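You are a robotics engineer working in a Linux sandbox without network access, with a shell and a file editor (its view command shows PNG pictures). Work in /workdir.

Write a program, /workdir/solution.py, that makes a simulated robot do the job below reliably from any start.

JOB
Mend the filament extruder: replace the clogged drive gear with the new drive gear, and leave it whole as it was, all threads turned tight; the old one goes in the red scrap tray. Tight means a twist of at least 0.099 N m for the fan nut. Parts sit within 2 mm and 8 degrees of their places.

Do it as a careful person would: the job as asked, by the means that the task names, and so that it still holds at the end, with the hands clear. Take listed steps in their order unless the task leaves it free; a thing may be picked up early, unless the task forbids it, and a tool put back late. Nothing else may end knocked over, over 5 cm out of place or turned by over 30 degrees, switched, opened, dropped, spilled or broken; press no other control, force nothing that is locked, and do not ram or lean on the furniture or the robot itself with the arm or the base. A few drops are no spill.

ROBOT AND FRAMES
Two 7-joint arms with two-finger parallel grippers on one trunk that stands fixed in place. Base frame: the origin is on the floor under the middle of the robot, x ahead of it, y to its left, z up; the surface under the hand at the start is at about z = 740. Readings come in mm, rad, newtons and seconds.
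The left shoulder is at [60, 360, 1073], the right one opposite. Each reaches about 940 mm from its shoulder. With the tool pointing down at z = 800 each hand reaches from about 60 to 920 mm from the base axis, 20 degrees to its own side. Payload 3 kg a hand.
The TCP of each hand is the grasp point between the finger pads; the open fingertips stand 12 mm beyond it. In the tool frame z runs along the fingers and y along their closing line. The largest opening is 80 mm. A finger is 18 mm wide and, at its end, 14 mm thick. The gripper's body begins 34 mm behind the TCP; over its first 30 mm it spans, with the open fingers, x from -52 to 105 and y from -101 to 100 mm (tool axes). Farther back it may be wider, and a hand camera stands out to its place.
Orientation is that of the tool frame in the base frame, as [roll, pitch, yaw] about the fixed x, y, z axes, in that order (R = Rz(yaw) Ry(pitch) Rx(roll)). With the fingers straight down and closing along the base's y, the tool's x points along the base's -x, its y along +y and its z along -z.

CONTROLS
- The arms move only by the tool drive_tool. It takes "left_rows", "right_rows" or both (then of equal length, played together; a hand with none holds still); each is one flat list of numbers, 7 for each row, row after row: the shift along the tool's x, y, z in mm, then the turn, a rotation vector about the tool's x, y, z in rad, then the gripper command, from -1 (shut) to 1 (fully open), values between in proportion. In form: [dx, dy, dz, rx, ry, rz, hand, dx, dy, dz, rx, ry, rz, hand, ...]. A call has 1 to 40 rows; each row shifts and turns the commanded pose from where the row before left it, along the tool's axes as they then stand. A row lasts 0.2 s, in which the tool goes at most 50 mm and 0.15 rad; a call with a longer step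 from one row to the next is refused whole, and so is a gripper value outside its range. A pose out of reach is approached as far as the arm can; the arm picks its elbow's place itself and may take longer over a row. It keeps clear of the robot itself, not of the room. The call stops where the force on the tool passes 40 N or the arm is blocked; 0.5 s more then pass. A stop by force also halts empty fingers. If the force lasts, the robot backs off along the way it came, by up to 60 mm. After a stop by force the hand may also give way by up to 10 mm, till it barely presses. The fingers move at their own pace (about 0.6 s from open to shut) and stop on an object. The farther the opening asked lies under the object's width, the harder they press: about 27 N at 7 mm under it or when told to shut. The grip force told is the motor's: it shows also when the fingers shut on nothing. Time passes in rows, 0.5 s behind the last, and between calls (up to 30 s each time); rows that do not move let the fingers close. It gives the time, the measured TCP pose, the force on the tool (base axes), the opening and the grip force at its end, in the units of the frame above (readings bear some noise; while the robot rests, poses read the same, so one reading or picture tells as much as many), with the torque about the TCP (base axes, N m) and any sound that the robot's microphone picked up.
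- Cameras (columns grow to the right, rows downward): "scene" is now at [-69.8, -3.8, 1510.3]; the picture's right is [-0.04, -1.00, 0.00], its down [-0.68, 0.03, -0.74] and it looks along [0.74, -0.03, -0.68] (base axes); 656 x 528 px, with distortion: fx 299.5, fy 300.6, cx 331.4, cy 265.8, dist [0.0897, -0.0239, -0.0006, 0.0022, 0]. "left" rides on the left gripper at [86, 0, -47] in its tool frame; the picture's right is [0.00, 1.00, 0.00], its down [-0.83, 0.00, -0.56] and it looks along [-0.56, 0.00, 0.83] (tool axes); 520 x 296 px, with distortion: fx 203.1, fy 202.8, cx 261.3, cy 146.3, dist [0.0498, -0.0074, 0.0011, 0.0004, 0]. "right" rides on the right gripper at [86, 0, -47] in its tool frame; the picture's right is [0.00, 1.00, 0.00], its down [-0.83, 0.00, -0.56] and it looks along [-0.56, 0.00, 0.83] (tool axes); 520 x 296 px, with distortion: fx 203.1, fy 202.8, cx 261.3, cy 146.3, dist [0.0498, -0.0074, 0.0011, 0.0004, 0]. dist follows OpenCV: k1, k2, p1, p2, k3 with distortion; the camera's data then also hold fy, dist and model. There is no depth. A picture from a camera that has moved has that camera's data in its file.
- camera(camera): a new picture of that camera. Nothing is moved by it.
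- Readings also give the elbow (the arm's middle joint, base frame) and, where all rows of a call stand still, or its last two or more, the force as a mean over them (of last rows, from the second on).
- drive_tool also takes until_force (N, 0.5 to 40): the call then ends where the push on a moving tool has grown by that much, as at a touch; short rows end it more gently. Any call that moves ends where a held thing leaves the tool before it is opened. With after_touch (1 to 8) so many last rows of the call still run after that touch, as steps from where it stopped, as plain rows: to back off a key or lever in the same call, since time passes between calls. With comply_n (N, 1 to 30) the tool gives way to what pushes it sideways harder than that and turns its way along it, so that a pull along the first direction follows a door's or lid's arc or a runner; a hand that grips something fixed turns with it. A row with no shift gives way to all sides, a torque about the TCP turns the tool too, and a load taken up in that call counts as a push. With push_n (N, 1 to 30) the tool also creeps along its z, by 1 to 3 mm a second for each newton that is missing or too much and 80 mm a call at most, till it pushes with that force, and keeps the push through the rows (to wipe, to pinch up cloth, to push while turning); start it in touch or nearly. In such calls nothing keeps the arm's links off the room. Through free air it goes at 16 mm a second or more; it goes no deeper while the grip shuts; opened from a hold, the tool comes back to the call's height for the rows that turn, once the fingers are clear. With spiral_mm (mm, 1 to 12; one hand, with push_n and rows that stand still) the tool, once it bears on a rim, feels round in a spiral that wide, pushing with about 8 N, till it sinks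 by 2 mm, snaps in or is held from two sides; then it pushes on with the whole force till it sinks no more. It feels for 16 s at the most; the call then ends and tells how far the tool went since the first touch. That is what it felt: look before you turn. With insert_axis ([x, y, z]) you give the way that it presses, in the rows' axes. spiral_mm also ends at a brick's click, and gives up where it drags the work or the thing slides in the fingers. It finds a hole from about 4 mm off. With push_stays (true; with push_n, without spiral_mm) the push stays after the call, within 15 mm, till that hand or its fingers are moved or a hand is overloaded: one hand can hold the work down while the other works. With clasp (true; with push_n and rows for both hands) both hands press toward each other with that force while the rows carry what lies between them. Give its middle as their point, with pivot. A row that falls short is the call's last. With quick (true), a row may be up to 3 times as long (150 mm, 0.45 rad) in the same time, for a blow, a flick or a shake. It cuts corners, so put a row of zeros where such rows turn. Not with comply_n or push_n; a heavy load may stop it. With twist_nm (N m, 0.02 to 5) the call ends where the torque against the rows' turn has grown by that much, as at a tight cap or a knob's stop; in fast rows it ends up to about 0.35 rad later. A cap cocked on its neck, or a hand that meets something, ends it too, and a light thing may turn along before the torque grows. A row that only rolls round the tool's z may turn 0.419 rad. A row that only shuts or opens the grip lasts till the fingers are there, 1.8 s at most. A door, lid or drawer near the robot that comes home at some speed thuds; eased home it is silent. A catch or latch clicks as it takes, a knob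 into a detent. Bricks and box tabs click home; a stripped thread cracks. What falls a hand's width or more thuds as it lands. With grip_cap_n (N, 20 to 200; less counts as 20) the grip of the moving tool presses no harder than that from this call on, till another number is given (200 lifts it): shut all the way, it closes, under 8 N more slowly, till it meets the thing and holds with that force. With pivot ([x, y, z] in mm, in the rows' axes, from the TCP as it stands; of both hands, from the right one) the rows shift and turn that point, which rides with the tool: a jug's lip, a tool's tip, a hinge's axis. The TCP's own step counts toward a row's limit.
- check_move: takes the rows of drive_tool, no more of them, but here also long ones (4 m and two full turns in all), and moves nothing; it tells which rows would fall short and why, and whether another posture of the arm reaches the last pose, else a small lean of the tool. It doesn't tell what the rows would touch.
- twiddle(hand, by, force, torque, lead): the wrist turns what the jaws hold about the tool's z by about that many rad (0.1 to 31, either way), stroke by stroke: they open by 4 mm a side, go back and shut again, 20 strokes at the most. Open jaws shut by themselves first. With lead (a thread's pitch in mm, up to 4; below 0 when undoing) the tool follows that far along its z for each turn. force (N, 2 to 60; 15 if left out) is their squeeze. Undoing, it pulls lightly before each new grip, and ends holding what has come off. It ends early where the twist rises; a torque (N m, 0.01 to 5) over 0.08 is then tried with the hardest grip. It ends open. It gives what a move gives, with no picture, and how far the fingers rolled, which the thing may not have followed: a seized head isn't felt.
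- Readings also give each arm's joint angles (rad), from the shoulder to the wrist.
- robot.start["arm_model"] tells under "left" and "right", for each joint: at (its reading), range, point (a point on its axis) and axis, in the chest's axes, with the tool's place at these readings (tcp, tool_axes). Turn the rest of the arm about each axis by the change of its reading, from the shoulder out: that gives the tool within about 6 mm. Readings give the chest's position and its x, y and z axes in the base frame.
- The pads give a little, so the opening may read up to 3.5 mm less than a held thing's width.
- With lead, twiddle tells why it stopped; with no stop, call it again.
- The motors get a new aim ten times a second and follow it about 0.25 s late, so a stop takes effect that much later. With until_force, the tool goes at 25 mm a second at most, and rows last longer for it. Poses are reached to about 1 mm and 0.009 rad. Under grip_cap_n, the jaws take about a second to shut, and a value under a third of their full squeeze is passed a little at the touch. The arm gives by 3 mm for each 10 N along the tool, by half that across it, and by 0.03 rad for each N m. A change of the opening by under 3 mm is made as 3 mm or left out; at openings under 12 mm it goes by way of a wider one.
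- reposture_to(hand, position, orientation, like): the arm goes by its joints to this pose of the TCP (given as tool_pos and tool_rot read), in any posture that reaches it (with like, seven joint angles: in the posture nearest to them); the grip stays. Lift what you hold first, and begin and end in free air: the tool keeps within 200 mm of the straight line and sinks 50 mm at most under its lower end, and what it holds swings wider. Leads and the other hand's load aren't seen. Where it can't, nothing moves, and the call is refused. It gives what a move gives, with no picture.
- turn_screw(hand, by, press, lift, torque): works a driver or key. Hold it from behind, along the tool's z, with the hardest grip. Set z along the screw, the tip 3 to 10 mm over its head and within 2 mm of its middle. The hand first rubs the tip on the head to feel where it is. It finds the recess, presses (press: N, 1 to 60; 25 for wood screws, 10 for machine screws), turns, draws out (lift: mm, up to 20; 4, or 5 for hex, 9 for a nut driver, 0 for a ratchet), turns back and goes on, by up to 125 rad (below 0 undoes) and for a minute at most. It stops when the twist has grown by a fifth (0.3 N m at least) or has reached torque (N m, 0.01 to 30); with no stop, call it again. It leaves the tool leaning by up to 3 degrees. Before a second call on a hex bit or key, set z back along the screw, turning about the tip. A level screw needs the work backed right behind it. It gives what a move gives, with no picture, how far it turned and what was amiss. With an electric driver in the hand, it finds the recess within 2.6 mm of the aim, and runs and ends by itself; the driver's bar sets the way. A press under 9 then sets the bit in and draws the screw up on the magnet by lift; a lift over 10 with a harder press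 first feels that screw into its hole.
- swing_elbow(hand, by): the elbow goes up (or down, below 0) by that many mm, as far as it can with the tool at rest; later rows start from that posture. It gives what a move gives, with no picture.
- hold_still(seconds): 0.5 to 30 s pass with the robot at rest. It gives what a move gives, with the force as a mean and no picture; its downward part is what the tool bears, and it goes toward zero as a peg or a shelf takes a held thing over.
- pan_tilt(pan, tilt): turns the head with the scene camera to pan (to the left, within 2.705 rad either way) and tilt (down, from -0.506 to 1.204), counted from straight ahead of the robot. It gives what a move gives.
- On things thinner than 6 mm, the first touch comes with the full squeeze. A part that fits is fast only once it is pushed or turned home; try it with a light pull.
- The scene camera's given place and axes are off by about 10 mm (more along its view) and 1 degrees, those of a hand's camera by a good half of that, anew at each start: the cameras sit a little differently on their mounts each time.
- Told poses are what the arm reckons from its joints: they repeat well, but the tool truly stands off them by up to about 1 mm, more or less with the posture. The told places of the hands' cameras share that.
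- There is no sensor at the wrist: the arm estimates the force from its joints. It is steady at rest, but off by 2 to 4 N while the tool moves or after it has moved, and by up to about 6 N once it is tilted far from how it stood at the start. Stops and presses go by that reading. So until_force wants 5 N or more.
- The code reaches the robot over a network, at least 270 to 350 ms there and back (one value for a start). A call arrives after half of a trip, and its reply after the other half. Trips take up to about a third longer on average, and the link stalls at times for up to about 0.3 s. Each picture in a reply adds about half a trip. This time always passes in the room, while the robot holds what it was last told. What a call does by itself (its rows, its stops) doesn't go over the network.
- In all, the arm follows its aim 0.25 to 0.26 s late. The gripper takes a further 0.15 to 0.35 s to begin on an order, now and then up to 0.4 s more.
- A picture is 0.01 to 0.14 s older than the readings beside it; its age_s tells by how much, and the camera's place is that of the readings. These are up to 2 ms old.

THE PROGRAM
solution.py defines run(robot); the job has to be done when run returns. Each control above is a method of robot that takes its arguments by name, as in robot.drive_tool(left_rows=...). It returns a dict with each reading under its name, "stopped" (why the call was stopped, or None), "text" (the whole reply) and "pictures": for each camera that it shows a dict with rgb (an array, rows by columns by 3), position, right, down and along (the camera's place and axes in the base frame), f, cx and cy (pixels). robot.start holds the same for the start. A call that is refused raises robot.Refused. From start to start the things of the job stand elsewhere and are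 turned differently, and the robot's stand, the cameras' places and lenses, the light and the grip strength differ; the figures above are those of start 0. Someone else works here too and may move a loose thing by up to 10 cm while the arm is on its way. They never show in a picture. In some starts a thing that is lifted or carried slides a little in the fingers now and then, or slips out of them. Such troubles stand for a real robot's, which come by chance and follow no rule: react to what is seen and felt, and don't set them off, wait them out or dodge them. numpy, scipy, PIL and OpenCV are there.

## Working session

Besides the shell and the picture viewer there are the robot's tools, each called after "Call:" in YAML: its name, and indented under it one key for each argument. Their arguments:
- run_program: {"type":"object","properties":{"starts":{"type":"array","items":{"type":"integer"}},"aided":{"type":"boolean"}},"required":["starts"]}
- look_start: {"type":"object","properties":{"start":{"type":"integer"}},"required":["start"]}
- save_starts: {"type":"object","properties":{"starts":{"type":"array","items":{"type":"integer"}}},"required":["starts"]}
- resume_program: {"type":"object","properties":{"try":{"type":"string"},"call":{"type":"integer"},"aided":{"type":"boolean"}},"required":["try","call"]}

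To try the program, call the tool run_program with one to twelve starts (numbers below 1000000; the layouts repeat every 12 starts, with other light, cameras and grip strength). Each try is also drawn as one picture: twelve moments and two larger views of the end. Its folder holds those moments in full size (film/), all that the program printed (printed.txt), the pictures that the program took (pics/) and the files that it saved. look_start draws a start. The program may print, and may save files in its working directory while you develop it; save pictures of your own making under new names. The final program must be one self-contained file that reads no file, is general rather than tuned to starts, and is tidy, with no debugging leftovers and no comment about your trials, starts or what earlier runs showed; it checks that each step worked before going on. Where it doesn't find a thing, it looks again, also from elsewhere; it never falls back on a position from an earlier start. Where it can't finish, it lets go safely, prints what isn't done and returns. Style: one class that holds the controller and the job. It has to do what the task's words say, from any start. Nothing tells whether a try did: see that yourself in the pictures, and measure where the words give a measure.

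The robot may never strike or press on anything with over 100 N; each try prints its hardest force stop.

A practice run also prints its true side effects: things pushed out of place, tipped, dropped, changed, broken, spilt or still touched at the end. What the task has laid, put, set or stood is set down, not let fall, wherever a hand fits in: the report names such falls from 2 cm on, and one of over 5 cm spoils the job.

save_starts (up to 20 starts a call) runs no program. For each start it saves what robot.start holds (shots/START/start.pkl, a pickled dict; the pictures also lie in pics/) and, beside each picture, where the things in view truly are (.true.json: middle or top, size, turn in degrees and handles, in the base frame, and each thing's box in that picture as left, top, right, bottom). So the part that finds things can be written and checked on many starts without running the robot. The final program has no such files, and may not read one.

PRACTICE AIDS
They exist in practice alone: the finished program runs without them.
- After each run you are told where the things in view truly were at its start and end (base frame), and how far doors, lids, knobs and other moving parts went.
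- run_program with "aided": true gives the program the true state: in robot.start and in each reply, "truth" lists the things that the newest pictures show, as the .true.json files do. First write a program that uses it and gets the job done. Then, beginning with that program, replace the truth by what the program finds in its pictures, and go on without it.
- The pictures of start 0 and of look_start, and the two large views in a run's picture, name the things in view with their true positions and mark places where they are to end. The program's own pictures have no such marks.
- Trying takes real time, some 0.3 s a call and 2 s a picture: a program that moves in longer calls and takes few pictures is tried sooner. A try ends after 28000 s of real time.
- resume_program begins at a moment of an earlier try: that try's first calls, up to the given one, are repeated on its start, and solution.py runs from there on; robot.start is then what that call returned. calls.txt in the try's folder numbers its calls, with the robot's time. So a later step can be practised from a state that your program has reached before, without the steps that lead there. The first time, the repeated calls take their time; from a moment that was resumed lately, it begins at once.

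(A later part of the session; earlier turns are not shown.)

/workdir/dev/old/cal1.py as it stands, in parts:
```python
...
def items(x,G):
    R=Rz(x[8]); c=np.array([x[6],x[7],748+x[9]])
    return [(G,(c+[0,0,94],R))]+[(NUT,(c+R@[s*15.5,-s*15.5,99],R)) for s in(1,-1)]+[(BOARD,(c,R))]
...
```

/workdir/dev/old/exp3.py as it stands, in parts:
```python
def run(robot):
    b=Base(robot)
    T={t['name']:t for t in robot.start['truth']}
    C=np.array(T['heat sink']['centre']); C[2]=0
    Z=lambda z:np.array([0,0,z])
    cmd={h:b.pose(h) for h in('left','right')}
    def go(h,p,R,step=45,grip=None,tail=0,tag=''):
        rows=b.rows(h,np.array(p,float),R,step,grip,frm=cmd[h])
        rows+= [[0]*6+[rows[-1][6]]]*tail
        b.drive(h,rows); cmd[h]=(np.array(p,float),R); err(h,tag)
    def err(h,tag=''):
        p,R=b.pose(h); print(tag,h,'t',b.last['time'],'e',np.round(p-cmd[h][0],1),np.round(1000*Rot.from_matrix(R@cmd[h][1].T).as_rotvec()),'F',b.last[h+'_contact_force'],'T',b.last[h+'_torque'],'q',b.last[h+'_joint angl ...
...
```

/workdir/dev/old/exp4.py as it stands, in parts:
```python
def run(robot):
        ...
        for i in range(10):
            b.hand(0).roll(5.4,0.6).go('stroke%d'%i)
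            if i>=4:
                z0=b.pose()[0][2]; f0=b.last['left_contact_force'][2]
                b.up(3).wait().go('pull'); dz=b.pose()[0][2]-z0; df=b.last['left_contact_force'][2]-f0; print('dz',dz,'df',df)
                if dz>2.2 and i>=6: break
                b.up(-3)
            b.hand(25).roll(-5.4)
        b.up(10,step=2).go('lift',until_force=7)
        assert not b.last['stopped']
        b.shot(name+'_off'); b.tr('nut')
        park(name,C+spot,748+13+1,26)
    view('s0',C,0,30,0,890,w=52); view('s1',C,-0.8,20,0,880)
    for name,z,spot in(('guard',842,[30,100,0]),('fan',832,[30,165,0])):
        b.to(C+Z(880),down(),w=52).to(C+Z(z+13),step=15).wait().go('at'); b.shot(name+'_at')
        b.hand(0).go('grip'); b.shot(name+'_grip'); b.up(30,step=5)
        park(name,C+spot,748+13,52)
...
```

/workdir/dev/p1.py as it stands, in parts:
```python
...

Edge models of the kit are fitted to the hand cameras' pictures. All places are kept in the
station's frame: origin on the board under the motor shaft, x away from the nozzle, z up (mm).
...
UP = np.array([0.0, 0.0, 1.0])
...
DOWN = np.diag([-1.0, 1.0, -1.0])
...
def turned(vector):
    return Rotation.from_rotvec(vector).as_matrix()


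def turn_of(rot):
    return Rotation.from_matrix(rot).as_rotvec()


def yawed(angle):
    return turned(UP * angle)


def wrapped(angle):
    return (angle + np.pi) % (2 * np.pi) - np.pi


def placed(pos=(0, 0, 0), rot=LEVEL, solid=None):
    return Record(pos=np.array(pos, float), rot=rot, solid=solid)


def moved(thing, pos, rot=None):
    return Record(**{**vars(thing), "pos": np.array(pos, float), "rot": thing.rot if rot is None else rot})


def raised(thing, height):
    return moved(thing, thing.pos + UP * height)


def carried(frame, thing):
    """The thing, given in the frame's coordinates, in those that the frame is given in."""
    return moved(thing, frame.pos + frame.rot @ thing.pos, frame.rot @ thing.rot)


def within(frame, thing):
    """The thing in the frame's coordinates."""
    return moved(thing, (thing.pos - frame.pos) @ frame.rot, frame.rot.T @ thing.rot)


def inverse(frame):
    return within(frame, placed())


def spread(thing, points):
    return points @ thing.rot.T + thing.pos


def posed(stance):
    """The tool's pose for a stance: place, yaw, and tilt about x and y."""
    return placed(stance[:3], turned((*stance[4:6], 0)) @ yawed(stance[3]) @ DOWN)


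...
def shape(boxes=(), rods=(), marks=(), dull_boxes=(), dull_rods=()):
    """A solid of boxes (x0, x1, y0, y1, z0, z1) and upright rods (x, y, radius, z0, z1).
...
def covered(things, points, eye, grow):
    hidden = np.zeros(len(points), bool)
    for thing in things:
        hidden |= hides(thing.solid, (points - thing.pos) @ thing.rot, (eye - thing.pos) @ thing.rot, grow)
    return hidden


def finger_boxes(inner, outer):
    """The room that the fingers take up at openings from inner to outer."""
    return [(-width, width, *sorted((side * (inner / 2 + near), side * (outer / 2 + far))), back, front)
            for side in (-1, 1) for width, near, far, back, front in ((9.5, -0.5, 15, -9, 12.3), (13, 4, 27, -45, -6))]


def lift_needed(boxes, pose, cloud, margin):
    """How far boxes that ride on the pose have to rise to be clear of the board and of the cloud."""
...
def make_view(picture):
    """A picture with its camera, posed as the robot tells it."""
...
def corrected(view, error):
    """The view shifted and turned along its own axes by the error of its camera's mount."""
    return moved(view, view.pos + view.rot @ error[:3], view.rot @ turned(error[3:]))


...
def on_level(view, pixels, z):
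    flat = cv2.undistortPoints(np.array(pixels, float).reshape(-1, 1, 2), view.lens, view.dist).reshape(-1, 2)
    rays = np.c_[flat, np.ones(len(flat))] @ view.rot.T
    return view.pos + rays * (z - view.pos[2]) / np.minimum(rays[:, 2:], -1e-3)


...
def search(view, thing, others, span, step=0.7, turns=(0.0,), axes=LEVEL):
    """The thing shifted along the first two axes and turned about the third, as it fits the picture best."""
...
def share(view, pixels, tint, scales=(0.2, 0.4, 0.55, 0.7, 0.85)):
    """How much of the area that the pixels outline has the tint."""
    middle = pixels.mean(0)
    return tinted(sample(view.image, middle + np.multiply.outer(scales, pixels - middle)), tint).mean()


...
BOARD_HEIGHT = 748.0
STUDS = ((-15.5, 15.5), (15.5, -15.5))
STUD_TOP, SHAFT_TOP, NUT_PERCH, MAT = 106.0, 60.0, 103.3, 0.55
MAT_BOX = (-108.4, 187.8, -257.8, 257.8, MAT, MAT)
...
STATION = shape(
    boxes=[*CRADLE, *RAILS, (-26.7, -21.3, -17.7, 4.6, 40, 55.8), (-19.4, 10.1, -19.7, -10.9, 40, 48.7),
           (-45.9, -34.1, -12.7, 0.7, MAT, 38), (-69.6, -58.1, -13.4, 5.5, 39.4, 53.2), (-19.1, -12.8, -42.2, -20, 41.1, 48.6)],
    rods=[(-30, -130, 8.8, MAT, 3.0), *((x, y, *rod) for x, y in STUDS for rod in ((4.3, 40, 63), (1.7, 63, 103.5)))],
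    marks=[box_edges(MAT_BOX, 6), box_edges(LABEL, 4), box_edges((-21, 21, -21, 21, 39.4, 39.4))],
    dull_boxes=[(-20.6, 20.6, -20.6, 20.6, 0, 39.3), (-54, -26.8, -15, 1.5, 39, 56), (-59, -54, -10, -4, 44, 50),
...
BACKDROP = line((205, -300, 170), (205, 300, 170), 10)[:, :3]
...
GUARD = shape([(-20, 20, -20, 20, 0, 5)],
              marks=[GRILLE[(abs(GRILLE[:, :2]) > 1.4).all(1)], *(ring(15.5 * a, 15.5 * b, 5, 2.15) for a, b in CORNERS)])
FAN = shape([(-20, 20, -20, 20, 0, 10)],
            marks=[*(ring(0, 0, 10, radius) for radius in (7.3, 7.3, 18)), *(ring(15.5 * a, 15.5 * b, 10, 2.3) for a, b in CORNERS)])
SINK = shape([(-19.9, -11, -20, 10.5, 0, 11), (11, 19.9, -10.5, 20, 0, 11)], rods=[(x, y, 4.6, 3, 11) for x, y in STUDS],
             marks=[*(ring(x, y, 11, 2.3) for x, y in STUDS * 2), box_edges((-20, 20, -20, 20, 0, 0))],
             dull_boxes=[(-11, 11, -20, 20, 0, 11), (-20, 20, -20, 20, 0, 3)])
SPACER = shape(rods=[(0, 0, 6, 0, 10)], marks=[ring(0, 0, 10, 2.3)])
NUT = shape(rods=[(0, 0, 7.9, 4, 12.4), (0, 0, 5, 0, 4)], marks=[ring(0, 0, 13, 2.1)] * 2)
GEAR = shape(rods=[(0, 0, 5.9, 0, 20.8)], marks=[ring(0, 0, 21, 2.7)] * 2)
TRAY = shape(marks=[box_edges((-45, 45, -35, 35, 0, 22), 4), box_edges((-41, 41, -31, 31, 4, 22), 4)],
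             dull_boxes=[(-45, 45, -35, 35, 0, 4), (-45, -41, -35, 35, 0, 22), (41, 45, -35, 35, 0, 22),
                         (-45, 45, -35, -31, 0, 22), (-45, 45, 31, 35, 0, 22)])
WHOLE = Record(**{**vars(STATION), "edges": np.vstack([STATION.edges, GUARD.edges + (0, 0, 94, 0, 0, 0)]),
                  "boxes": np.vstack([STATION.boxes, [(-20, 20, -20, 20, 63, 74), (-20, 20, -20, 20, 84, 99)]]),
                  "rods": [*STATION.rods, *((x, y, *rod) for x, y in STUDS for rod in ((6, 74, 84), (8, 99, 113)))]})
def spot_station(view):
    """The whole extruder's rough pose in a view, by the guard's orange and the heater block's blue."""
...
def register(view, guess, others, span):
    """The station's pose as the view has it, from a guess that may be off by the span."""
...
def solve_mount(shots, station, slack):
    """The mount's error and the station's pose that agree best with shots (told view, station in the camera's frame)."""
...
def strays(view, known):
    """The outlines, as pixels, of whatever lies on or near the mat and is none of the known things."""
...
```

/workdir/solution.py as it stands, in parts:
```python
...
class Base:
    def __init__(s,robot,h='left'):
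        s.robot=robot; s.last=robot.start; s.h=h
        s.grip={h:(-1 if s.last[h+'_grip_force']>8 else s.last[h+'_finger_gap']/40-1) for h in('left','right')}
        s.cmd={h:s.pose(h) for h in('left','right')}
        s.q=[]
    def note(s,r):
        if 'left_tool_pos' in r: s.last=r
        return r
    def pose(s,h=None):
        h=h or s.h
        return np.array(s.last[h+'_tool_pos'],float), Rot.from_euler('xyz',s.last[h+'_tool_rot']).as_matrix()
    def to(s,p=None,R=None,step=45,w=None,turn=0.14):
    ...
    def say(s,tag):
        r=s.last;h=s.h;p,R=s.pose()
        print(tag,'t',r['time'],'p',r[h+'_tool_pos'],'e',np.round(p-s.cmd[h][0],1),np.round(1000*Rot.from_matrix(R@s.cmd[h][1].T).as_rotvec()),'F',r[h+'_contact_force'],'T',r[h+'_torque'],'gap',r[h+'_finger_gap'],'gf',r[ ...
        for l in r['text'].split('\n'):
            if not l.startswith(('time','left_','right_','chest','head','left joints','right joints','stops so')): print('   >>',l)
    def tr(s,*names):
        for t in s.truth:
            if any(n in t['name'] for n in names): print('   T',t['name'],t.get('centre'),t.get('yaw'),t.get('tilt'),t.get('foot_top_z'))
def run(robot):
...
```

```bash
cd /workdir/dev && cat > p2.py <<'EOF'


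# ---------------------------------------------------------------- the robot and the job

HAND = [(-23, 23, -102, 102, -66, -34), (-32, 32, -102, 102, -105, -60), (-53, -25, -18, 18, -82, -43),
        (72, 106, -14, 14, -70, -33), (30, 80, -8, 8, -100, -50), (-50, 50, -92, 92, -160, -105)]
CAMERA, SIGHT_LINE = np.array([86.0, 0.0, -47.0]), np.array([-0.56, 0.0, 0.83])
REACH = 702.0
WRIST_MIDDLE, WRIST_PLAY = -0.785, 2.6
GRIP_CAP = 32
TIGHT = 0.11
GOOD_FIT = 0.3
NUDGES = [(0, 0), (0.9, 0), (-0.9, 0), (0, 0.9), (0, -0.9), (1.8, 0), (-1.8, 0)]


def make_part(name, solid, tint, seat=None, symmetry=16, opening=24, rise=13.6, yaw=-np.pi / 2):
    """A loose thing. Its grip is the tool's pose in its frame; at is its pose, in the tool's frame while it is held."""
    low, high = solid.cloud.min(0), solid.cloud.max(0)
    seat = seat and placed(seat, solid=solid)
    return Record(name=name, solid=solid, tint=tint, seat=seat, at=seat, seated=bool(seat), last=np.zeros(3),
                  width=high[0] - low[0], height=high[2], box=np.ravel([low, high], "F"), opening=opening,
                  turns=np.arange(symmetry) * 2 * np.pi / symmetry, round=symmetry > 4,
                  grip=posed((0, 0, rise, yaw, 0, 0)))


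def alike(part, pose):
    """The poses in which the part is as good as in the given one, the least turned first."""
    poses = [moved(pose, pose.pos, pose.rot @ yawed(turn)) for turn in part.turns]
    return sorted(poses, key=lambda each: round(norm(turn_of(each.rot)), 3))


def resting(part, spot, rot):
    """The part turned so, with its middle over the spot and its lowest point at the spot's height."""
    middle = rot[:, 2] * part.height / 2
    return placed(spot - (*middle[:2], (part.solid.cloud @ rot[2]).min()), rot, part.solid)


class Mender:
    def __init__(self, robot):
        self.robot, self.readings = robot, robot.start
        self.arms = [Record(name=name, side=side, shoulder=placed((60, 360 * side, 1073)), opening=80.0,
                            error=np.zeros(6), station=None) for name, side in (("left", 1), ("right", -1))]
        self.arm = self.worker = self.arms[0]
        self.frame = placed((700, 0, BOARD_HEIGHT), solid=WHOLE)
        self.held = None
        self.stack = [
            *(make_part("fan nut", NUT, "brass", (x, y, 99), opening=25, rise=14.3) for x, y in STUDS),
            make_part("fan guard", GUARD, "orange", (0, 0, 94), 4, 52, 13.4),
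            make_part("fan", FAN, "grey", (0, 0, 84), 4, 52),
            *(make_part("spacer", SPACER, "grey", (x, y, 74)) for x, y in STUDS),
            make_part("heat sink", SINK, "grey", (0, 0, 63), 2, 52)]
        self.old_gear, self.new_gear = (make_part(f"{age} gear", GEAR, tint, (0, 0, 40), 16, 20, 29.4, -np.pi / 4)
                                        for age, tint in (("clogged", "brown"), ("new", "brass")))
        self.new_gear.at, self.new_gear.seated = None, False
        self.tray = make_part("scrap tray", TRAY, "red", symmetry=2)
        self.parts = [*self.stack, self.old_gear, self.new_gear, self.tray]

    # ------------------------------------------------------------ readings and geometry

    def reading(self, name):
        return np.array(self.readings[f"{self.arm.name}_{name}"], float)

    def tool(self):
        rot = Rotation.from_euler("xyz", self.reading("tool_rot")).as_matrix()
        return within(self.frame, placed(self.reading("tool_pos"), rot))

    def easy_yaw(self, arm, pos, wrist=WRIST_MIDDLE):
        """The tool's yaw at that place with the wrist at that angle."""
        away = pos - within(self.frame, arm.shoulder).pos
        return np.arctan2(away[1], away[0]) + arm.side * wrist

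    def stance(self, arm, pose, wrist=WRIST_MIDDLE):
        axis = np.cross(pose.rot[:, 2], UP)
        tilt = axis * np.arctan2(norm(axis), -pose.rot[2, 2]) / max(norm(axis), 1e-9)
        near = self.easy_yaw(arm, pose.pos, wrist)
        return np.r_[pose.pos, near + wrapped(turn_of(turned(-tilt) @ pose.rot @ DOWN)[2] - near), tilt[:2]]

    def present_stance(self):
        return self.stance(self.arm, self.tool(), self.reading("joint angles")[6])

    def overreach(self, arm, pose):
        wrist = within(pose, within(self.frame, arm.shoulder)).pos + UP * 207
        return np.hypot(norm(wrist[:2]) - 88, wrist[2]) - REACH

    def wrist_allows(self, arm, pose):
        return abs(self.stance(arm, pose)[3] - self.easy_yaw(arm, pose.pos)) < WRIST_PLAY - 0.15

    def scenery(self, but=None):
        """The station and the things that stand at known places."""
        return [placed(solid=STATION), *(part.at for part in self.parts if part.at and part is not but and part is not self.held)]

    def cloud(self, but=None):
        return np.vstack([BACKDROP, *(spread(thing, thing.solid.cloud) for thing in self.scenery(but))])

    def lift_to_clear(self, pose, cloud, opening):
        """How far the pose is too low for the hand and its load to pass over things."""
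        lift = lift_needed(HAND + finger_boxes(0, max(opening, self.arm.opening)), pose, cloud, 8)
        return max(0, lift, lift_needed([self.held.box], carried(pose, self.held.at), cloud, 8) if self.held else 0)

    def above(self, pose, height=0):
        pose = raised(pose, height)
        return raised(pose, self.lift_to_clear(pose, self.cloud(), 0))

    def can_work(self, arm, pose, part, cloud):
        """Whether the arm can have its hand there, shut on the part or open round it."""
        return (self.wrist_allows(arm, pose) and self.overreach(arm, pose) < 0
                and lift_needed(HAND + finger_boxes(part.width, part.opening), pose, cloud, 3) <= 0)

    def holding(self, goal):
        """The tool's pose that puts the held part there."""
        return carried(goal, inverse(self.held.at))

    # ------------------------------------------------------------ motion

    def play(self, steps, **options):
        """Drives the steps; tells whether they ran through without a touch."""
        rows = [[*map(float, step), self.arm.opening / 40 - 1] for step in steps]
        for first in range(0, len(rows), 40):
            flat = [value for row in rows[first:first + 40] for value in row]
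            self.readings = self.robot.drive_tool(**{f"{self.arm.name}_rows": flat}, grip_cap_n=GRIP_CAP, **options)
            if self.held and self.reading("finger_gap") < self.held.width - 4.5:
                part, self.held = self.held, None
                self.forget(part, self.tool().pos)
                raise RuntimeError("it slipped out of the fingers")
            if self.readings["stopped"] and "until_force" not in options:
                raise RuntimeError(self.readings["stopped"])
            if self.readings["stopped"]:
                return False
        return True

    def follow(self, stances, speed, **options):
        here, steps = self.present_stance(), []
        for there in stances:
            count = int(np.ceil(max(norm((there - here)[:3]) / (0.2 * speed), norm((there - here)[3:]) / 0.14)))
            poses = [posed(stance) for stance in np.linspace(here, there, count + 1)]
            steps += [(*step.pos, *turn_of(step.rot)) for step in map(within, poses, poses[1:])]
            here = there
        return self.play([*steps, np.zeros(6)], **options)

    def go(self, pose, speed=60, **options):
        return self.follow([self.stance(self.arm, pose, self.reading("joint angles")[6])], speed, **options)

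    def travel(self, goal, opening=None):
        """Goes to the goal, over whatever is in the way and no higher than that needs."""
        opening = self.arm.opening if opening is None else opening
        start, end, cloud = self.present_stance(), self.stance(self.arm, goal), self.cloud()
        path = np.linspace(start, end, 2 + int(max(norm((end - start)[:2]) / 20, norm((end - start)[3:]) / 0.135)))
        need = maximum_filter1d([stance[2] + self.lift_to_clear(posed(stance), cloud, opening) for stance in path], 3)
        path[:, 2] = np.minimum(np.maximum.accumulate(need), np.maximum.accumulate(need[::-1])[::-1])
        if opening != self.arm.opening and self.lift_to_clear(posed(start), cloud, opening) > 3:
            self.follow(path[:1], 100)
        self.arm.opening = opening
        self.follow([*path, end], 125 if self.held else 200)
        if norm(self.tool().pos - goal.pos) > 6:
            raise RuntimeError("the hand did not get there")

    def set_fingers(self, opening):
        self.arm.opening = opening
        self.play([np.zeros(6)])

    def roll(self, angle):
        """Turns the tool about the upright by the angle, or as far as the wrist lets it."""
        wrist = self.reading("joint angles")[6]
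        end = np.clip(wrist + self.arm.side * angle, WRIST_MIDDLE - WRIST_PLAY, WRIST_MIDDLE + WRIST_PLAY)
        count = 1 + int(abs(end - wrist) / 0.41)
        self.play([(0, 0, 0, 0, 0, self.arm.side * (wrist - end) / count)] * count)

    def go_home(self):
        self.travel(within(self.frame, posed((420, 400 * self.arm.side, 1020, 0, 0, 0))))

    def use(self, arm):
        if arm is not self.arm:
            self.go_home()
            self.arm = arm
            if not arm.station:
                self.calibrate()
            self.frame = arm.station

    # ------------------------------------------------------------ seeing

    def snap(self):
        return make_view(self.robot.camera(camera=self.arm.name)["pictures"][self.arm.name])

    def fingers(self):
        tool, gap = self.tool(), float(self.reading("finger_gap"))
        return placed(tool.pos, tool.rot, shape(dull_boxes=finger_boxes(gap, gap)))

    def in_sight(self, but=None):
        load = [carried(self.tool(), self.held.at)] if self.held and self.held is not but else []
        return [*self.scenery(but), self.fingers(), *load]

    def look(self):
        """A new view, in the station's frame as that view has it."""
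        view, self.frame = corrected(self.snap(), self.arm.error), self.arm.station
        station, *others = self.in_sight()
        fit = refine(within(self.frame, view), station, others, (1.5, 1.5, 0.6, 0.003, 0.003, 0.006), reaches=(3, 2, 1.5, 1.2))
        self.frame = carried(self.frame, fit)
        return within(self.frame, view)

    def face(self, target, distance, yaw):
        """Points the camera at the target, from as near to that yaw as gives a free sight."""
        options, cloud = [], self.cloud()
        for turn in np.arange(-6, 6) * np.pi / 6:
            pose = posed((*target, yaw + turn, 0, 0))
            pose = moved(pose, target - pose.rot @ (CAMERA + distance * SIGHT_LINE))
            lift, short = self.lift_to_clear(pose, cloud, 80), max(0, self.overreach(self.arm, pose) + 5)
            inward = (within(self.frame, self.arm.shoulder).pos - pose.pos) * (1, 1, 0)
            pose = moved(pose, pose.pos + UP * lift + inward * 1.1 * short / norm(inward))
            hidden = covered(self.scenery(), np.array([target]), spread(pose, CAMERA), 5)[0]
            if self.wrist_allows(self.arm, pose):
                options.append((abs(turn) + (short + lift) / 40 + 5 * hidden, turn, pose))
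        self.travel(min(options)[2], 0 if self.held else 80)

    def find_station(self):
        views = [make_view(self.robot.start["pictures"][arm.name]) for arm in self.arms]
        guess = next(filter(None, map(spot_station, views)), None)
        for arm in self.arms:
            for x, y in ((560, 60), (480, 260), (700, 150)):
                if not guess:
                    self.arm = arm
                    self.travel(within(self.frame, posed((x, y * arm.side, 1060, 0, 0, 0))))
                    guess = spot_station(self.snap())
                    self.go_home()
        if not guess:
            raise RuntimeError("the extruder is nowhere to be seen")
        self.frame = guess
        # The free half of the mat is on the left, so the left hand is the better worker.
        self.worker = min(self.arms, key=lambda arm: self.overreach(arm, posed((0, 0, 110, 0, 0, 0))) - 25 * arm.side)
        self.arm = self.other(self.worker)
        self.use(self.worker)

    def other(self, arm):
        return self.arms[arm is self.arms[0]]

    def calibrate(self):
        """Finds how the camera sits on the hand, and for the worker also where the station is."""
        arm, shots, first = self.arm, [], self.arm is self.worker
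        known = self.frame if first else self.worker.station
        slack = (30, 30, 0.2, 0.001, 0.001, 0.2) if first else (0.5, 0.5, 0.2, 0.001, 0.001, 0.002)
        for wrist in (None, 1.3, 0.0, -1.4, -2.8) if first else (None, None):
            if wrist is None or not shots:
                self.face(UP * 120, 170, 0.6 * arm.side * len(shots))
            else:
                inward = within(self.frame, arm.shoulder).pos * (0.03, 0.03, 0)
                self.travel(posed((*(inward + UP * 150), self.easy_yaw(arm, inward, wrist), 0, 0)))
            told = self.snap()
            view = corrected(told, arm.error)
            guess = (first and not shots and spot_station(view)) or self.frame
            others = [carried(self.frame, thing) for thing in self.in_sight()[1 if not first else -1:]]
            fit = register(view, moved(placed(solid=WHOLE if first else STATION), guess.pos, guess.rot), others, 3 if shots else 9)
            if fit.score > GOOD_FIT + 0.05:
                shots.append((told, within(view, fit)))
                known = placed((*fit.pos[:2], BOARD_HEIGHT), yawed(turn_of(fit.rot)[2])) if first else known
                arm.error, self.frame = solve_mount(shots, known, slack)
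        if len(shots) < (3 if first else 1):
            raise RuntimeError(f"the {arm.name} camera does not recognise the extruder")
        arm.station = self.frame

    def sight(self, part, guess, view, span, sink=0.1):
        """The part's pose near the guess, or None if the view does not show it there."""
        others = self.in_sight(part)
        turns = (0,) if part.round else np.linspace(-0.03, 0.03, 5) * span
        fit = refine(view, search(view, guess, others, span, turns=turns), others, (2, 2, sink, 0.001, 0.001, 0.1))
        return fit if fit.score > GOOD_FIT and share(view, fit.pixels, part.tint) > 0.2 else None

    def confirm(self, part, span):
        """Looks at the part anew and keeps its pose."""
        fit = self.sight(part, part.at, self.look(), span)
        if not fit:
            self.forget(part, part.at.pos)
            raise RuntimeError(f"the {part.name} is not where it was")
        part.at = fit

    def forget(self, part, near):
        part.at, part.seated, part.last = None, False, near * (1, 1, 0)

    def in_tray(self, pos):
        return bool(self.tray.at) and (abs(within(self.tray.at, placed(pos)).pos[:2]) < (41, 31)).all()

    def recognise(self, part, view, spot):
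        """How the part lies near the spot, or None if it is not there."""
        on_mat = (spot[:2] > np.subtract(MAT_BOX[0:4:2], 2)).all() and (spot[:2] < np.add(MAT_BOX[1:4:2], 2)).all()
        spot = np.r_[spot[:2], 4 if self.in_tray(spot) else 0 if on_mat else -8]
        turns = (0,) if part.round else np.arange(0, part.turns[1], 0.1)
        rots = [yawed(turn) @ turned((tip, 0, 0)) for tip in (0, np.pi)[:1 + (part is not self.tray)] for turn in turns]
        if part.round:
            rots += [yawed(turn) @ turned((np.pi / 2, 0, 0)) for turn in np.arange(0, 2 * np.pi, 0.25)]
        others = self.in_sight(part)
        fits = [refine(view, search(view, resting(part, spot, rot), others, 8 + part.width / 8, 1.2), others,
                       (2, 2, 0.1, 0.001, 0.001, 0.1)) for rot in rots]
        fit = max(fits, key=lambda fit: fit.score)
        return fit if fit.score > GOOD_FIT and share(view, fit.pixels, part.tint) > 0.2 else None

    def find(self, part):
        """Searches near the part's last place, then all over the mat from several sides."""
        sweeps = [(part.last, 260, 0), *(((0, y, 0), 300, yaw) for yaw in (0, -1.2, 1.2) for y in (130, -130))]
        for target, distance, yaw in sweeps:
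            self.face(np.array(target, float), distance, yaw)
            view = self.look()
            odd = [(share(view, pixels, part.tint), on_level(view, pixels, part.height / 2).mean(0))
                   for pixels in strays(view, self.in_sight())]
            for likeness, spot in sorted(odd, key=lambda each: -each[0])[:4]:
                if likeness > 0.1:
                    self.face(spot, 130 + part.width / 2, yaw)
                    part.at = self.recognise(part, self.look(), spot)
                    if part.at:
                        return
        raise RuntimeError(f"the {part.name} is nowhere to be seen")

    def check_hold(self):
        """Fits the held part in a new view; tells whether it still sits as it was taken."""
        view, tool, part = self.look(), self.tool(), self.held
        believed, others, pads = carried(tool, part.at), self.in_sight(part), tool.rot[:, [2, 0, 1]]
        firm = refine(view, believed, others, (0.3, 0.3, 0.3, 0.001, 0.001, 0.001), pads)
        slid = search(view, believed, others, 6, 0.6, np.linspace(-0.4, 0.4, 9), pads)
        slid = refine(view, slid, others, (2, 2, 0.3, 0.005, 0.005, 0.1), pads)
        sits = firm.score > slid.score - 0.1
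        part.at = within(tool, firm if sits else slid)
        return sits

    # ------------------------------------------------------------ handling

    def approach(self, part, pose):
        """Brings the open fingers round the part, taking it to stand in that pose."""
        part.at = pose
        self.travel(self.above(carried(pose, part.grip), 30), part.opening)
        self.confirm(part, 2 if part.seated else 6)
        goal = carried(part.at, part.grip)
        self.go(raised(goal, 14))
        if not self.go(goal, 25, until_force=10):
            raise RuntimeError("the fingers met something on their way down")

    def grasp(self, part):
        self.set_fingers(0)
        if abs(self.reading("finger_gap") - part.width + 1) > 3:
            self.forget(part, part.at.pos)
            raise RuntimeError("the fingers did not shut on it")

    def take_hold(self, part):
        nominal = inverse(part.grip)
        pos = within(self.tool(), part.at).pos * (1, 0, 1)
        self.held, part.at, part.seated = part, placed(pos, nominal.rot, part.solid), False

    def let_go(self):
        part, self.held = self.held, None
        part.at = carried(self.tool(), part.at)
        self.set_fingers(part.opening)

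    def pick(self, part, pose):
        self.approach(part, pose)
        self.confirm(part, 1)
        self.grasp(part)
        self.take_hold(part)
        self.go(self.above(self.tool(), 12), 40)

    def seat_for(self, part, winding):
        """The part's seat, turned to suit the wrist; for a nut, so that a whole stroke of that sign lies ahead."""
        if part.solid is NUT:
            yaw = self.easy_yaw(self.arm, part.seat.pos) - winding * (WRIST_PLAY - 0.15)
            return moved(part.seat, part.seat.pos, yawed(yaw) @ DOWN @ part.grip.rot.T)
        poses = alike(part, part.seat)[::8 if part.solid is GEAR else 1]
        return next(pose for pose in poses if self.wrist_allows(self.arm, carried(pose, part.grip)))

    def stroke(self, part, angle, press=0.0):
        """Takes the nut anew, with the wrist wound back, and turns it."""
        self.set_fingers(part.opening)
        self.roll(-angle)
        self.go(posed((*(part.seat.pos + part.grip.pos), self.present_stance()[3], 0, 0)), 20)
        self.grasp(part)
        if press:
            self.go(raised(self.tool(), -press))
        self.roll(angle)

    def unscrew(self, part):
        self.approach(part, moved(part.at, part.at.pos, self.seat_for(part, 1).rot))
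        for count in range(14):
            self.stroke(part, 6)
            before = self.tool()
            if count >= 5:
                self.go(raised(before, 3))
                if self.tool().pos[2] - before.pos[2] > 2.2:
                    part.at = moved(part.at, (*before.pos[:2], NUT_PERCH + 3))
                    if self.go(raised(before, 9), 8, until_force=7):
                        part.at = raised(part.at, 6)
                        self.take_hold(part)
                        return self.go(self.above(self.tool()), 40)
                self.go(before)
        raise RuntimeError("it does not come off its stud")

    def screw_on(self, part):
        self.roll(-6)
        self.let_go()
        part.at, part.seated = part.seat, True
        for count in range(7):
            self.stroke(part, -6, press=1.0 if count < 2 else 0.0)
        for _ in range(3):
            self.set_fingers(part.opening)
            self.roll(6)
            self.readings = self.robot.twiddle(hand=self.arm.name, by=4.0, force=30, torque=TIGHT, lead=0.7)
            if "twist" in str(self.readings["stopped"]):
                self.stroke(part, -1.5)
                return self.set_fingers(part.opening)
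        raise RuntimeError("it does not get tight")

    def free_spot(self, part, arms):
        """A pose on the mat with room round it, at which these arms can take the part."""
        cloud = self.cloud(part)
        spots = [np.array((x, y, 0.0)) for x in range(-80, 121, 10) for y in range(-220, 221, 10)]
        for spot in sorted(spots, key=lambda spot: norm((spot - (-20, 90 * self.worker.side, 0)) * (0.6, 1, 0))):
            if norm(cloud[:, :2] - spot[:2], axis=1).min() > 28 + part.width / 2:
                poses = alike(part, placed(spot, solid=part.solid))[:1 if len(arms) == 1 and not part.round else None]
                handy = [next((pose for pose in poses if self.can_work(arm, carried(pose, part.grip), part, cloud)), None)
                         for arm in arms]
                if all(handy):
                    return handy[0]
        raise RuntimeError("there is no free place on the mat")

    def set_down(self, goal):
        part = self.held
        self.travel(self.holding(raised(goal, 10)))
        self.check_hold()
        self.go(self.holding(raised(goal, 0.2)), 15, until_force=8)
        self.let_go()
        self.go(self.above(self.tool(), 30))
        part.at = resting(part, goal.pos, yawed(turn_of(goal.rot)[2]))
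        self.confirm(part, 4)

    def fetch(self, part, arm):
        """Ends with the part in that arm's hand, wherever it was."""
        for _ in range(8):
            if self.held is part and self.arm is arm:
                return
            if self.held:
                self.set_down(self.free_spot(self.held, [self.arm, arm]))
            elif not part.at:
                self.find(part)
            elif part.seated and part.solid is NUT:
                self.use(self.worker)
                self.unscrew(part)
            elif part.seated:
                self.use(self.worker)
                self.pick(part, self.seat_for(part, 0))
            else:
                cloud = self.cloud(part)
                ways = ((taker, pose) for taker in (arm, self.other(arm)) for pose in alike(part, part.at)
                        if pose.rot[2, 2] > 0.9 and self.can_work(taker, carried(pose, part.grip), part, cloud))
                taker, pose = next(ways, (None, None))
                if not taker:
                    raise RuntimeError("no hand can take it as it lies")
                self.use(taker)
                self.pick(part, pose)
        raise RuntimeError("it does not come to hand")

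    def slide_on(self, seat):
        """Lowers the held part over its studs or its shaft, with small nudges if it meets their tips."""
        part = self.held
        tip = SHAFT_TOP if part.solid is GEAR else STUD_TOP
        end = NUT_PERCH - 1 if part.solid is NUT else seat.pos[2] + 0.2

        def at(height, nudge=(0, 0)):
            pose = self.holding(moved(seat, (*seat.pos[:2], height)))
            return moved(pose, pose.pos + pose.rot[:, :2] @ nudge)

        self.travel(self.above(at(tip + 6)))
        for nudge in NUDGES:
            self.go(at(tip + 5))
            if not self.check_hold():
                return False
            self.go(at(tip + 1.5, nudge), 20)
            for height, speed in ((max(tip - 6, end), 7), (end + 3, 20), (end, 8)):
                if height < self.tool().pos[2] - part.at.pos[2] and not self.go(at(height, nudge), speed, until_force=7):
                    break
            if carried(self.tool(), part.at).pos[2] < end + 2:
                return True
        self.go(at(tip + 5))
        return False

    # ------------------------------------------------------------ the steps of the job

    def take_off(self, part):
        self.fetch(part, self.worker)
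        self.set_down(self.free_spot(part, [self.worker]))

    def way_into_tray(self, part):
        """An arm, and a pose in the tray in which it can let the part go."""
        cloud = self.cloud(part)
        spots = [spread(self.tray.at, np.array((x, y, 4.0))) for x in (0, -20, 20) for y in (0, -10, 10)]
        for arm, lean in [(arm, lean) for leans in ((0, 0.1, 0.2), (0.3, 0.4)) for arm in (self.arm, self.other(self.arm)) for lean in leans]:
            for spot in spots:
                tilt = turned(yawed(self.easy_yaw(arm, spot, 0)) @ (0, -lean, 0))
                for pose in alike(part, resting(part, spot, tilt)):
                    if self.can_work(arm, carried(pose, part.grip), part, cloud):
                        return arm, pose
        raise RuntimeError("no hand reaches the scrap tray")

    def scrap(self, part):
        while True:
            if not self.tray.at:
                self.find(self.tray)
            if not part.at:
                self.find(part)
            if part is not self.held and not part.seated and self.in_tray(part.at.pos):
                return
            arm, goal = self.way_into_tray(part)
            self.fetch(part, arm)
            self.travel(self.above(self.holding(goal), 50))
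            self.confirm(self.tray, 6)
            arm, goal = self.way_into_tray(part)
            if arm is self.arm:
                self.set_down(goal)

    def put_on(self, part):
        self.fetch(part, self.worker)
        if not self.slide_on(self.seat_for(part, -1)):
            self.set_down(self.free_spot(part, [self.worker]))
            raise RuntimeError("it did not go on as it was held")
        if part.solid is NUT:
            self.screw_on(part)
        else:
            self.let_go()
        part.at, part.seated = part.seat, True
        self.go(self.above(self.tool(), 30))
        fit = self.sight(part, part.seat, self.look(), 1, sink=2)
        if not fit or norm(fit.pos - part.seat.pos) > 2:
            raise RuntimeError("it does not sit in its place")

    def back_off(self, part):
        if not self.held and self.arm.opening < part.opening:
            self.set_fingers(part.opening)
        self.go(self.above(self.tool(), 10), 40)

    def persist(self, step, part):
        for _ in range(8):
            try:
                return step(part)
            except (RuntimeError, self.robot.Refused) as trouble:
                print(f"{part.name}: {trouble}")
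                self.back_off(part)
        raise RuntimeError(f"the {part.name} keeps failing")

    def run(self):
        steps = [(self.find, self.tray), (self.find, self.new_gear), *((self.take_off, part) for part in self.stack),
                 (self.scrap, self.old_gear), *((self.put_on, part) for part in [self.new_gear, *self.stack[::-1]])]
        try:
            self.find_station()
            while steps:
                self.persist(*steps[0])
                steps.pop(0)
            print("The extruder is mended.")
        except (RuntimeError, self.robot.Refused) as trouble:
            print(f"Giving up: {trouble}. Not done: " + ", ".join(f"{step.__name__} {part.name}" for step, part in steps))
        self.go_home()


def run(robot):
    Mender(robot).run()
EOF
cat > probe.py <<'EOF'


# ======== development probe (not part of the final program) ========
import pickle as _pk, traceback as _tb, time as _tm, os as _os
np.set_printoptions(precision=2, suppress=True, linewidth=200)
_LOG = open('log.txt', 'w')
_print = print
def _log(*a):
    _LOG.write(' '.join(str(x) for x in a) + '\n'); _LOG.flush()
def print(*a):
    _print(*a); _log('PRINT', *a)

class _Proxy:
    def __init__(s, robot):
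        s._r = robot; s.start = robot.start; s.Refused = robot.Refused; s.n = 0; s.truth = robot.start.get('truth') or []; s.t = 0
        s.f = open('replies.pkl', 'wb'); _pk.dump(('start', {}, robot.start), s.f)
    def __getattr__(s, name):
        def call(**kw):
            s.n += 1
            try: r = getattr(s._r, name)(**kw)
            except s.Refused as e:
                _log(s.n, 'REFUSED', name, e); raise
            _pk.dump((name, kw, r), s.f); s.f.flush()
            if name == 'camera': s.truth = r.get('truth') or []
            elif 'time' in r:
                h = kw.get('hand') or ('left' if 'left_rows' in kw else 'right'); s.t = r['time']
                fr = [f.name for f in _tb.extract_stack()[:-1] if f.name not in ('call', 'play', 'follow', 'run', 'persist', '<module>', 'w')][-3:]
                extra = [l for l in r['text'].split('\n') if not l.startswith(('time', 'left_', 'right_', 'chest', 'head', 'left joints', 'right joints', 'stops so'))]
                _log(' ', s.n, 't%.0f' % r['time'], '.'.join(fr), h[0], r[h + '_tool_pos'], 'F', r[h + '_contact_force'], 'g', r[h + '_finger_gap'], r[h + '_grip_force'], 'q7', r[h + '_joint angles'][6], ('>> ' + ' | '.join(extra)) if extra else '')
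            return r
        return call

_NAMES = {'fan nut': 'nut', 'fan guard': 'guard', 'fan': 'cooling', 'spacer': 'spacer', 'heat sink': 'sink', 'clogged gear': 'clog', 'new gear': 'new', 'scrap tray': 'scrap tray'}
_last = {}
_refine = refine
def refine(view, thing, *a, **k):
    f = _refine(view, thing, *a, **k); _last.setdefault('fits', []).append(f); return f

def _state(m):
    strip = lambda t: t and Record(pos=t.pos, rot=t.rot)
    return dict(frame=strip(m.frame), arm=m.arms.index(m.arm), worker=m.arms.index(m.worker), held=[i for i, p in enumerate(m.parts) if p is m.held],
                arms=[dict(opening=a.opening, error=a.error, station=strip(a.station)) for a in m.arms],
                parts=[{**{k: v for k, v in vars(p).items() if k in ('seated', 'last')}, 'at': strip(p.at)} for p in m.parts])
def _restore(m, s):
    m.frame = placed(s['frame'].pos, s['frame'].rot); m.arm = m.arms[s['arm']]; m.worker = m.arms[s['worker']]; m.held = m.parts[s['held'][0]] if s['held'] else None
    for a, d in zip(m.arms, s['arms']): vars(a).update(d); a.station = d['station'] and placed(d['station'].pos, d['station'].rot)
    for p, d in zip(m.parts, s['parts']): vars(p).update(d); p.at = d['at'] and placed(d['at'].pos, d['at'].rot, p.solid)

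class _Dev(Mender):
    def true(s, part, pos):
        T = [t for t in s.robot.truth if _NAMES[part.name] in t['name'] and 'centre' in t]
        if not T: return ''
        t = min(T, key=lambda t: norm(np.subtract(t['centre'], pos)))
        return 'TRUE d %s yaw %s tilt %s z %s' % ((np.subtract(t['centre'], pos)).round(1), t.get('yaw'), t.get('tilt'), t.get('foot_top_z'))
    def centre(s, part, f): return carried(s.frame, placed(spread(f, UP * part.height / 2))).pos
    def show(s, tag, part, f, view):
        _log('    %s %s' % (tag, part.name), 'pos', f.pos, 'rot', turn_of(f.rot), 'score %.2f' % f.score, 'n', len(f.pixels), 'tint %.2f' % (share(view, f.pixels, part.tint) if len(f.pixels) else 0), s.true(part, s.centre(part, f)))
    def snap(s):
        _pk.dump((s.robot.n + 1, _state(s)), s.sf); s.sf.flush()
        return super().snap()
    def look(s):
        _last['fits'] = []; v = super().look(); f = _last['fits'][0]; s.view = v
        _log('   ', s.robot.n, 'look', f.pos, turn_of(f.rot) * 1e3, 'score %.2f' % f.score, 'n', len(f.pixels)); return v
    def sight(s, part, guess, view, *a, **k):
        _last['fits'] = []; r = super().sight(part, guess, view, *a, **k); s.show('sight' if r else 'NOSIGHT', part, _last['fits'][-1], view); return r
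    def recognise(s, part, view, spot):
        _last['fits'] = []; t = _tm.time(); r = super().recognise(part, view, spot)
        for f in sorted(_last['fits'], key=lambda f: -f.score)[:3]: s.show('recog' if r else 'NORECOG', part, f, view)
        return r
    def check_hold(s):
        part = s.held; before = part.at; r = super().check_hold(); tool = s.tool()
        for tag, f in zip(('firm', 'slid'), _last['fits'][1:]):
            w = within(tool, f); _log('    hold' if r else '    SLID', tag, part.name, 'd', w.pos - before.pos, 'turn', turn_of(w.rot @ before.rot.T), 'score %.2f' % f.score, 'n', len(f.pixels), s.true(part, s.centre(part, f)))
        return r
    def calibrate(s):
        _last['fits'] = []; super().calibrate(); _log('CAL', s.arm.name, s.arm.error[:3], s.arm.error[3:] * 1e3, s.frame.pos, turn_of(s.frame.rot) * 1e3, np.array([f.score for f in _last['fits']]))
    def persist(s, step, part):
        _log('STEP', step.__name__, part.name, 'call', s.robot.n, 't', s.robot.t, 'cpu %.0f' % _tm.process_time())
        _pk.dump(_state(s), open('state_%d.pkl' % s.robot.n, 'wb'))
        return super().persist(step, part)

def run(robot):
    m = _Dev(_Proxy(robot)); m.sf = open('states.pkl', 'wb')
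    try: (_experiment(m) if '_experiment' in globals() else m.run())
    except Exception: _log(_tb.format_exc()); raise
    _log('END', m.robot.n, m.robot.t)
EOF
cat > mk.sh <<'EOF'
#!/bin/bash
cd /workdir/dev; if [ "$1" = final ]; then cat p1.py p2.py > ../solution.py; else cat p1.py p2.py probe.py $1 > ../solution.py; fi; python -m py_compile ../solution.py && wc -l ../solution.py
EOF
chmod +x mk.sh; ./mk.sh
```

```text
1054 ../solution.py
```

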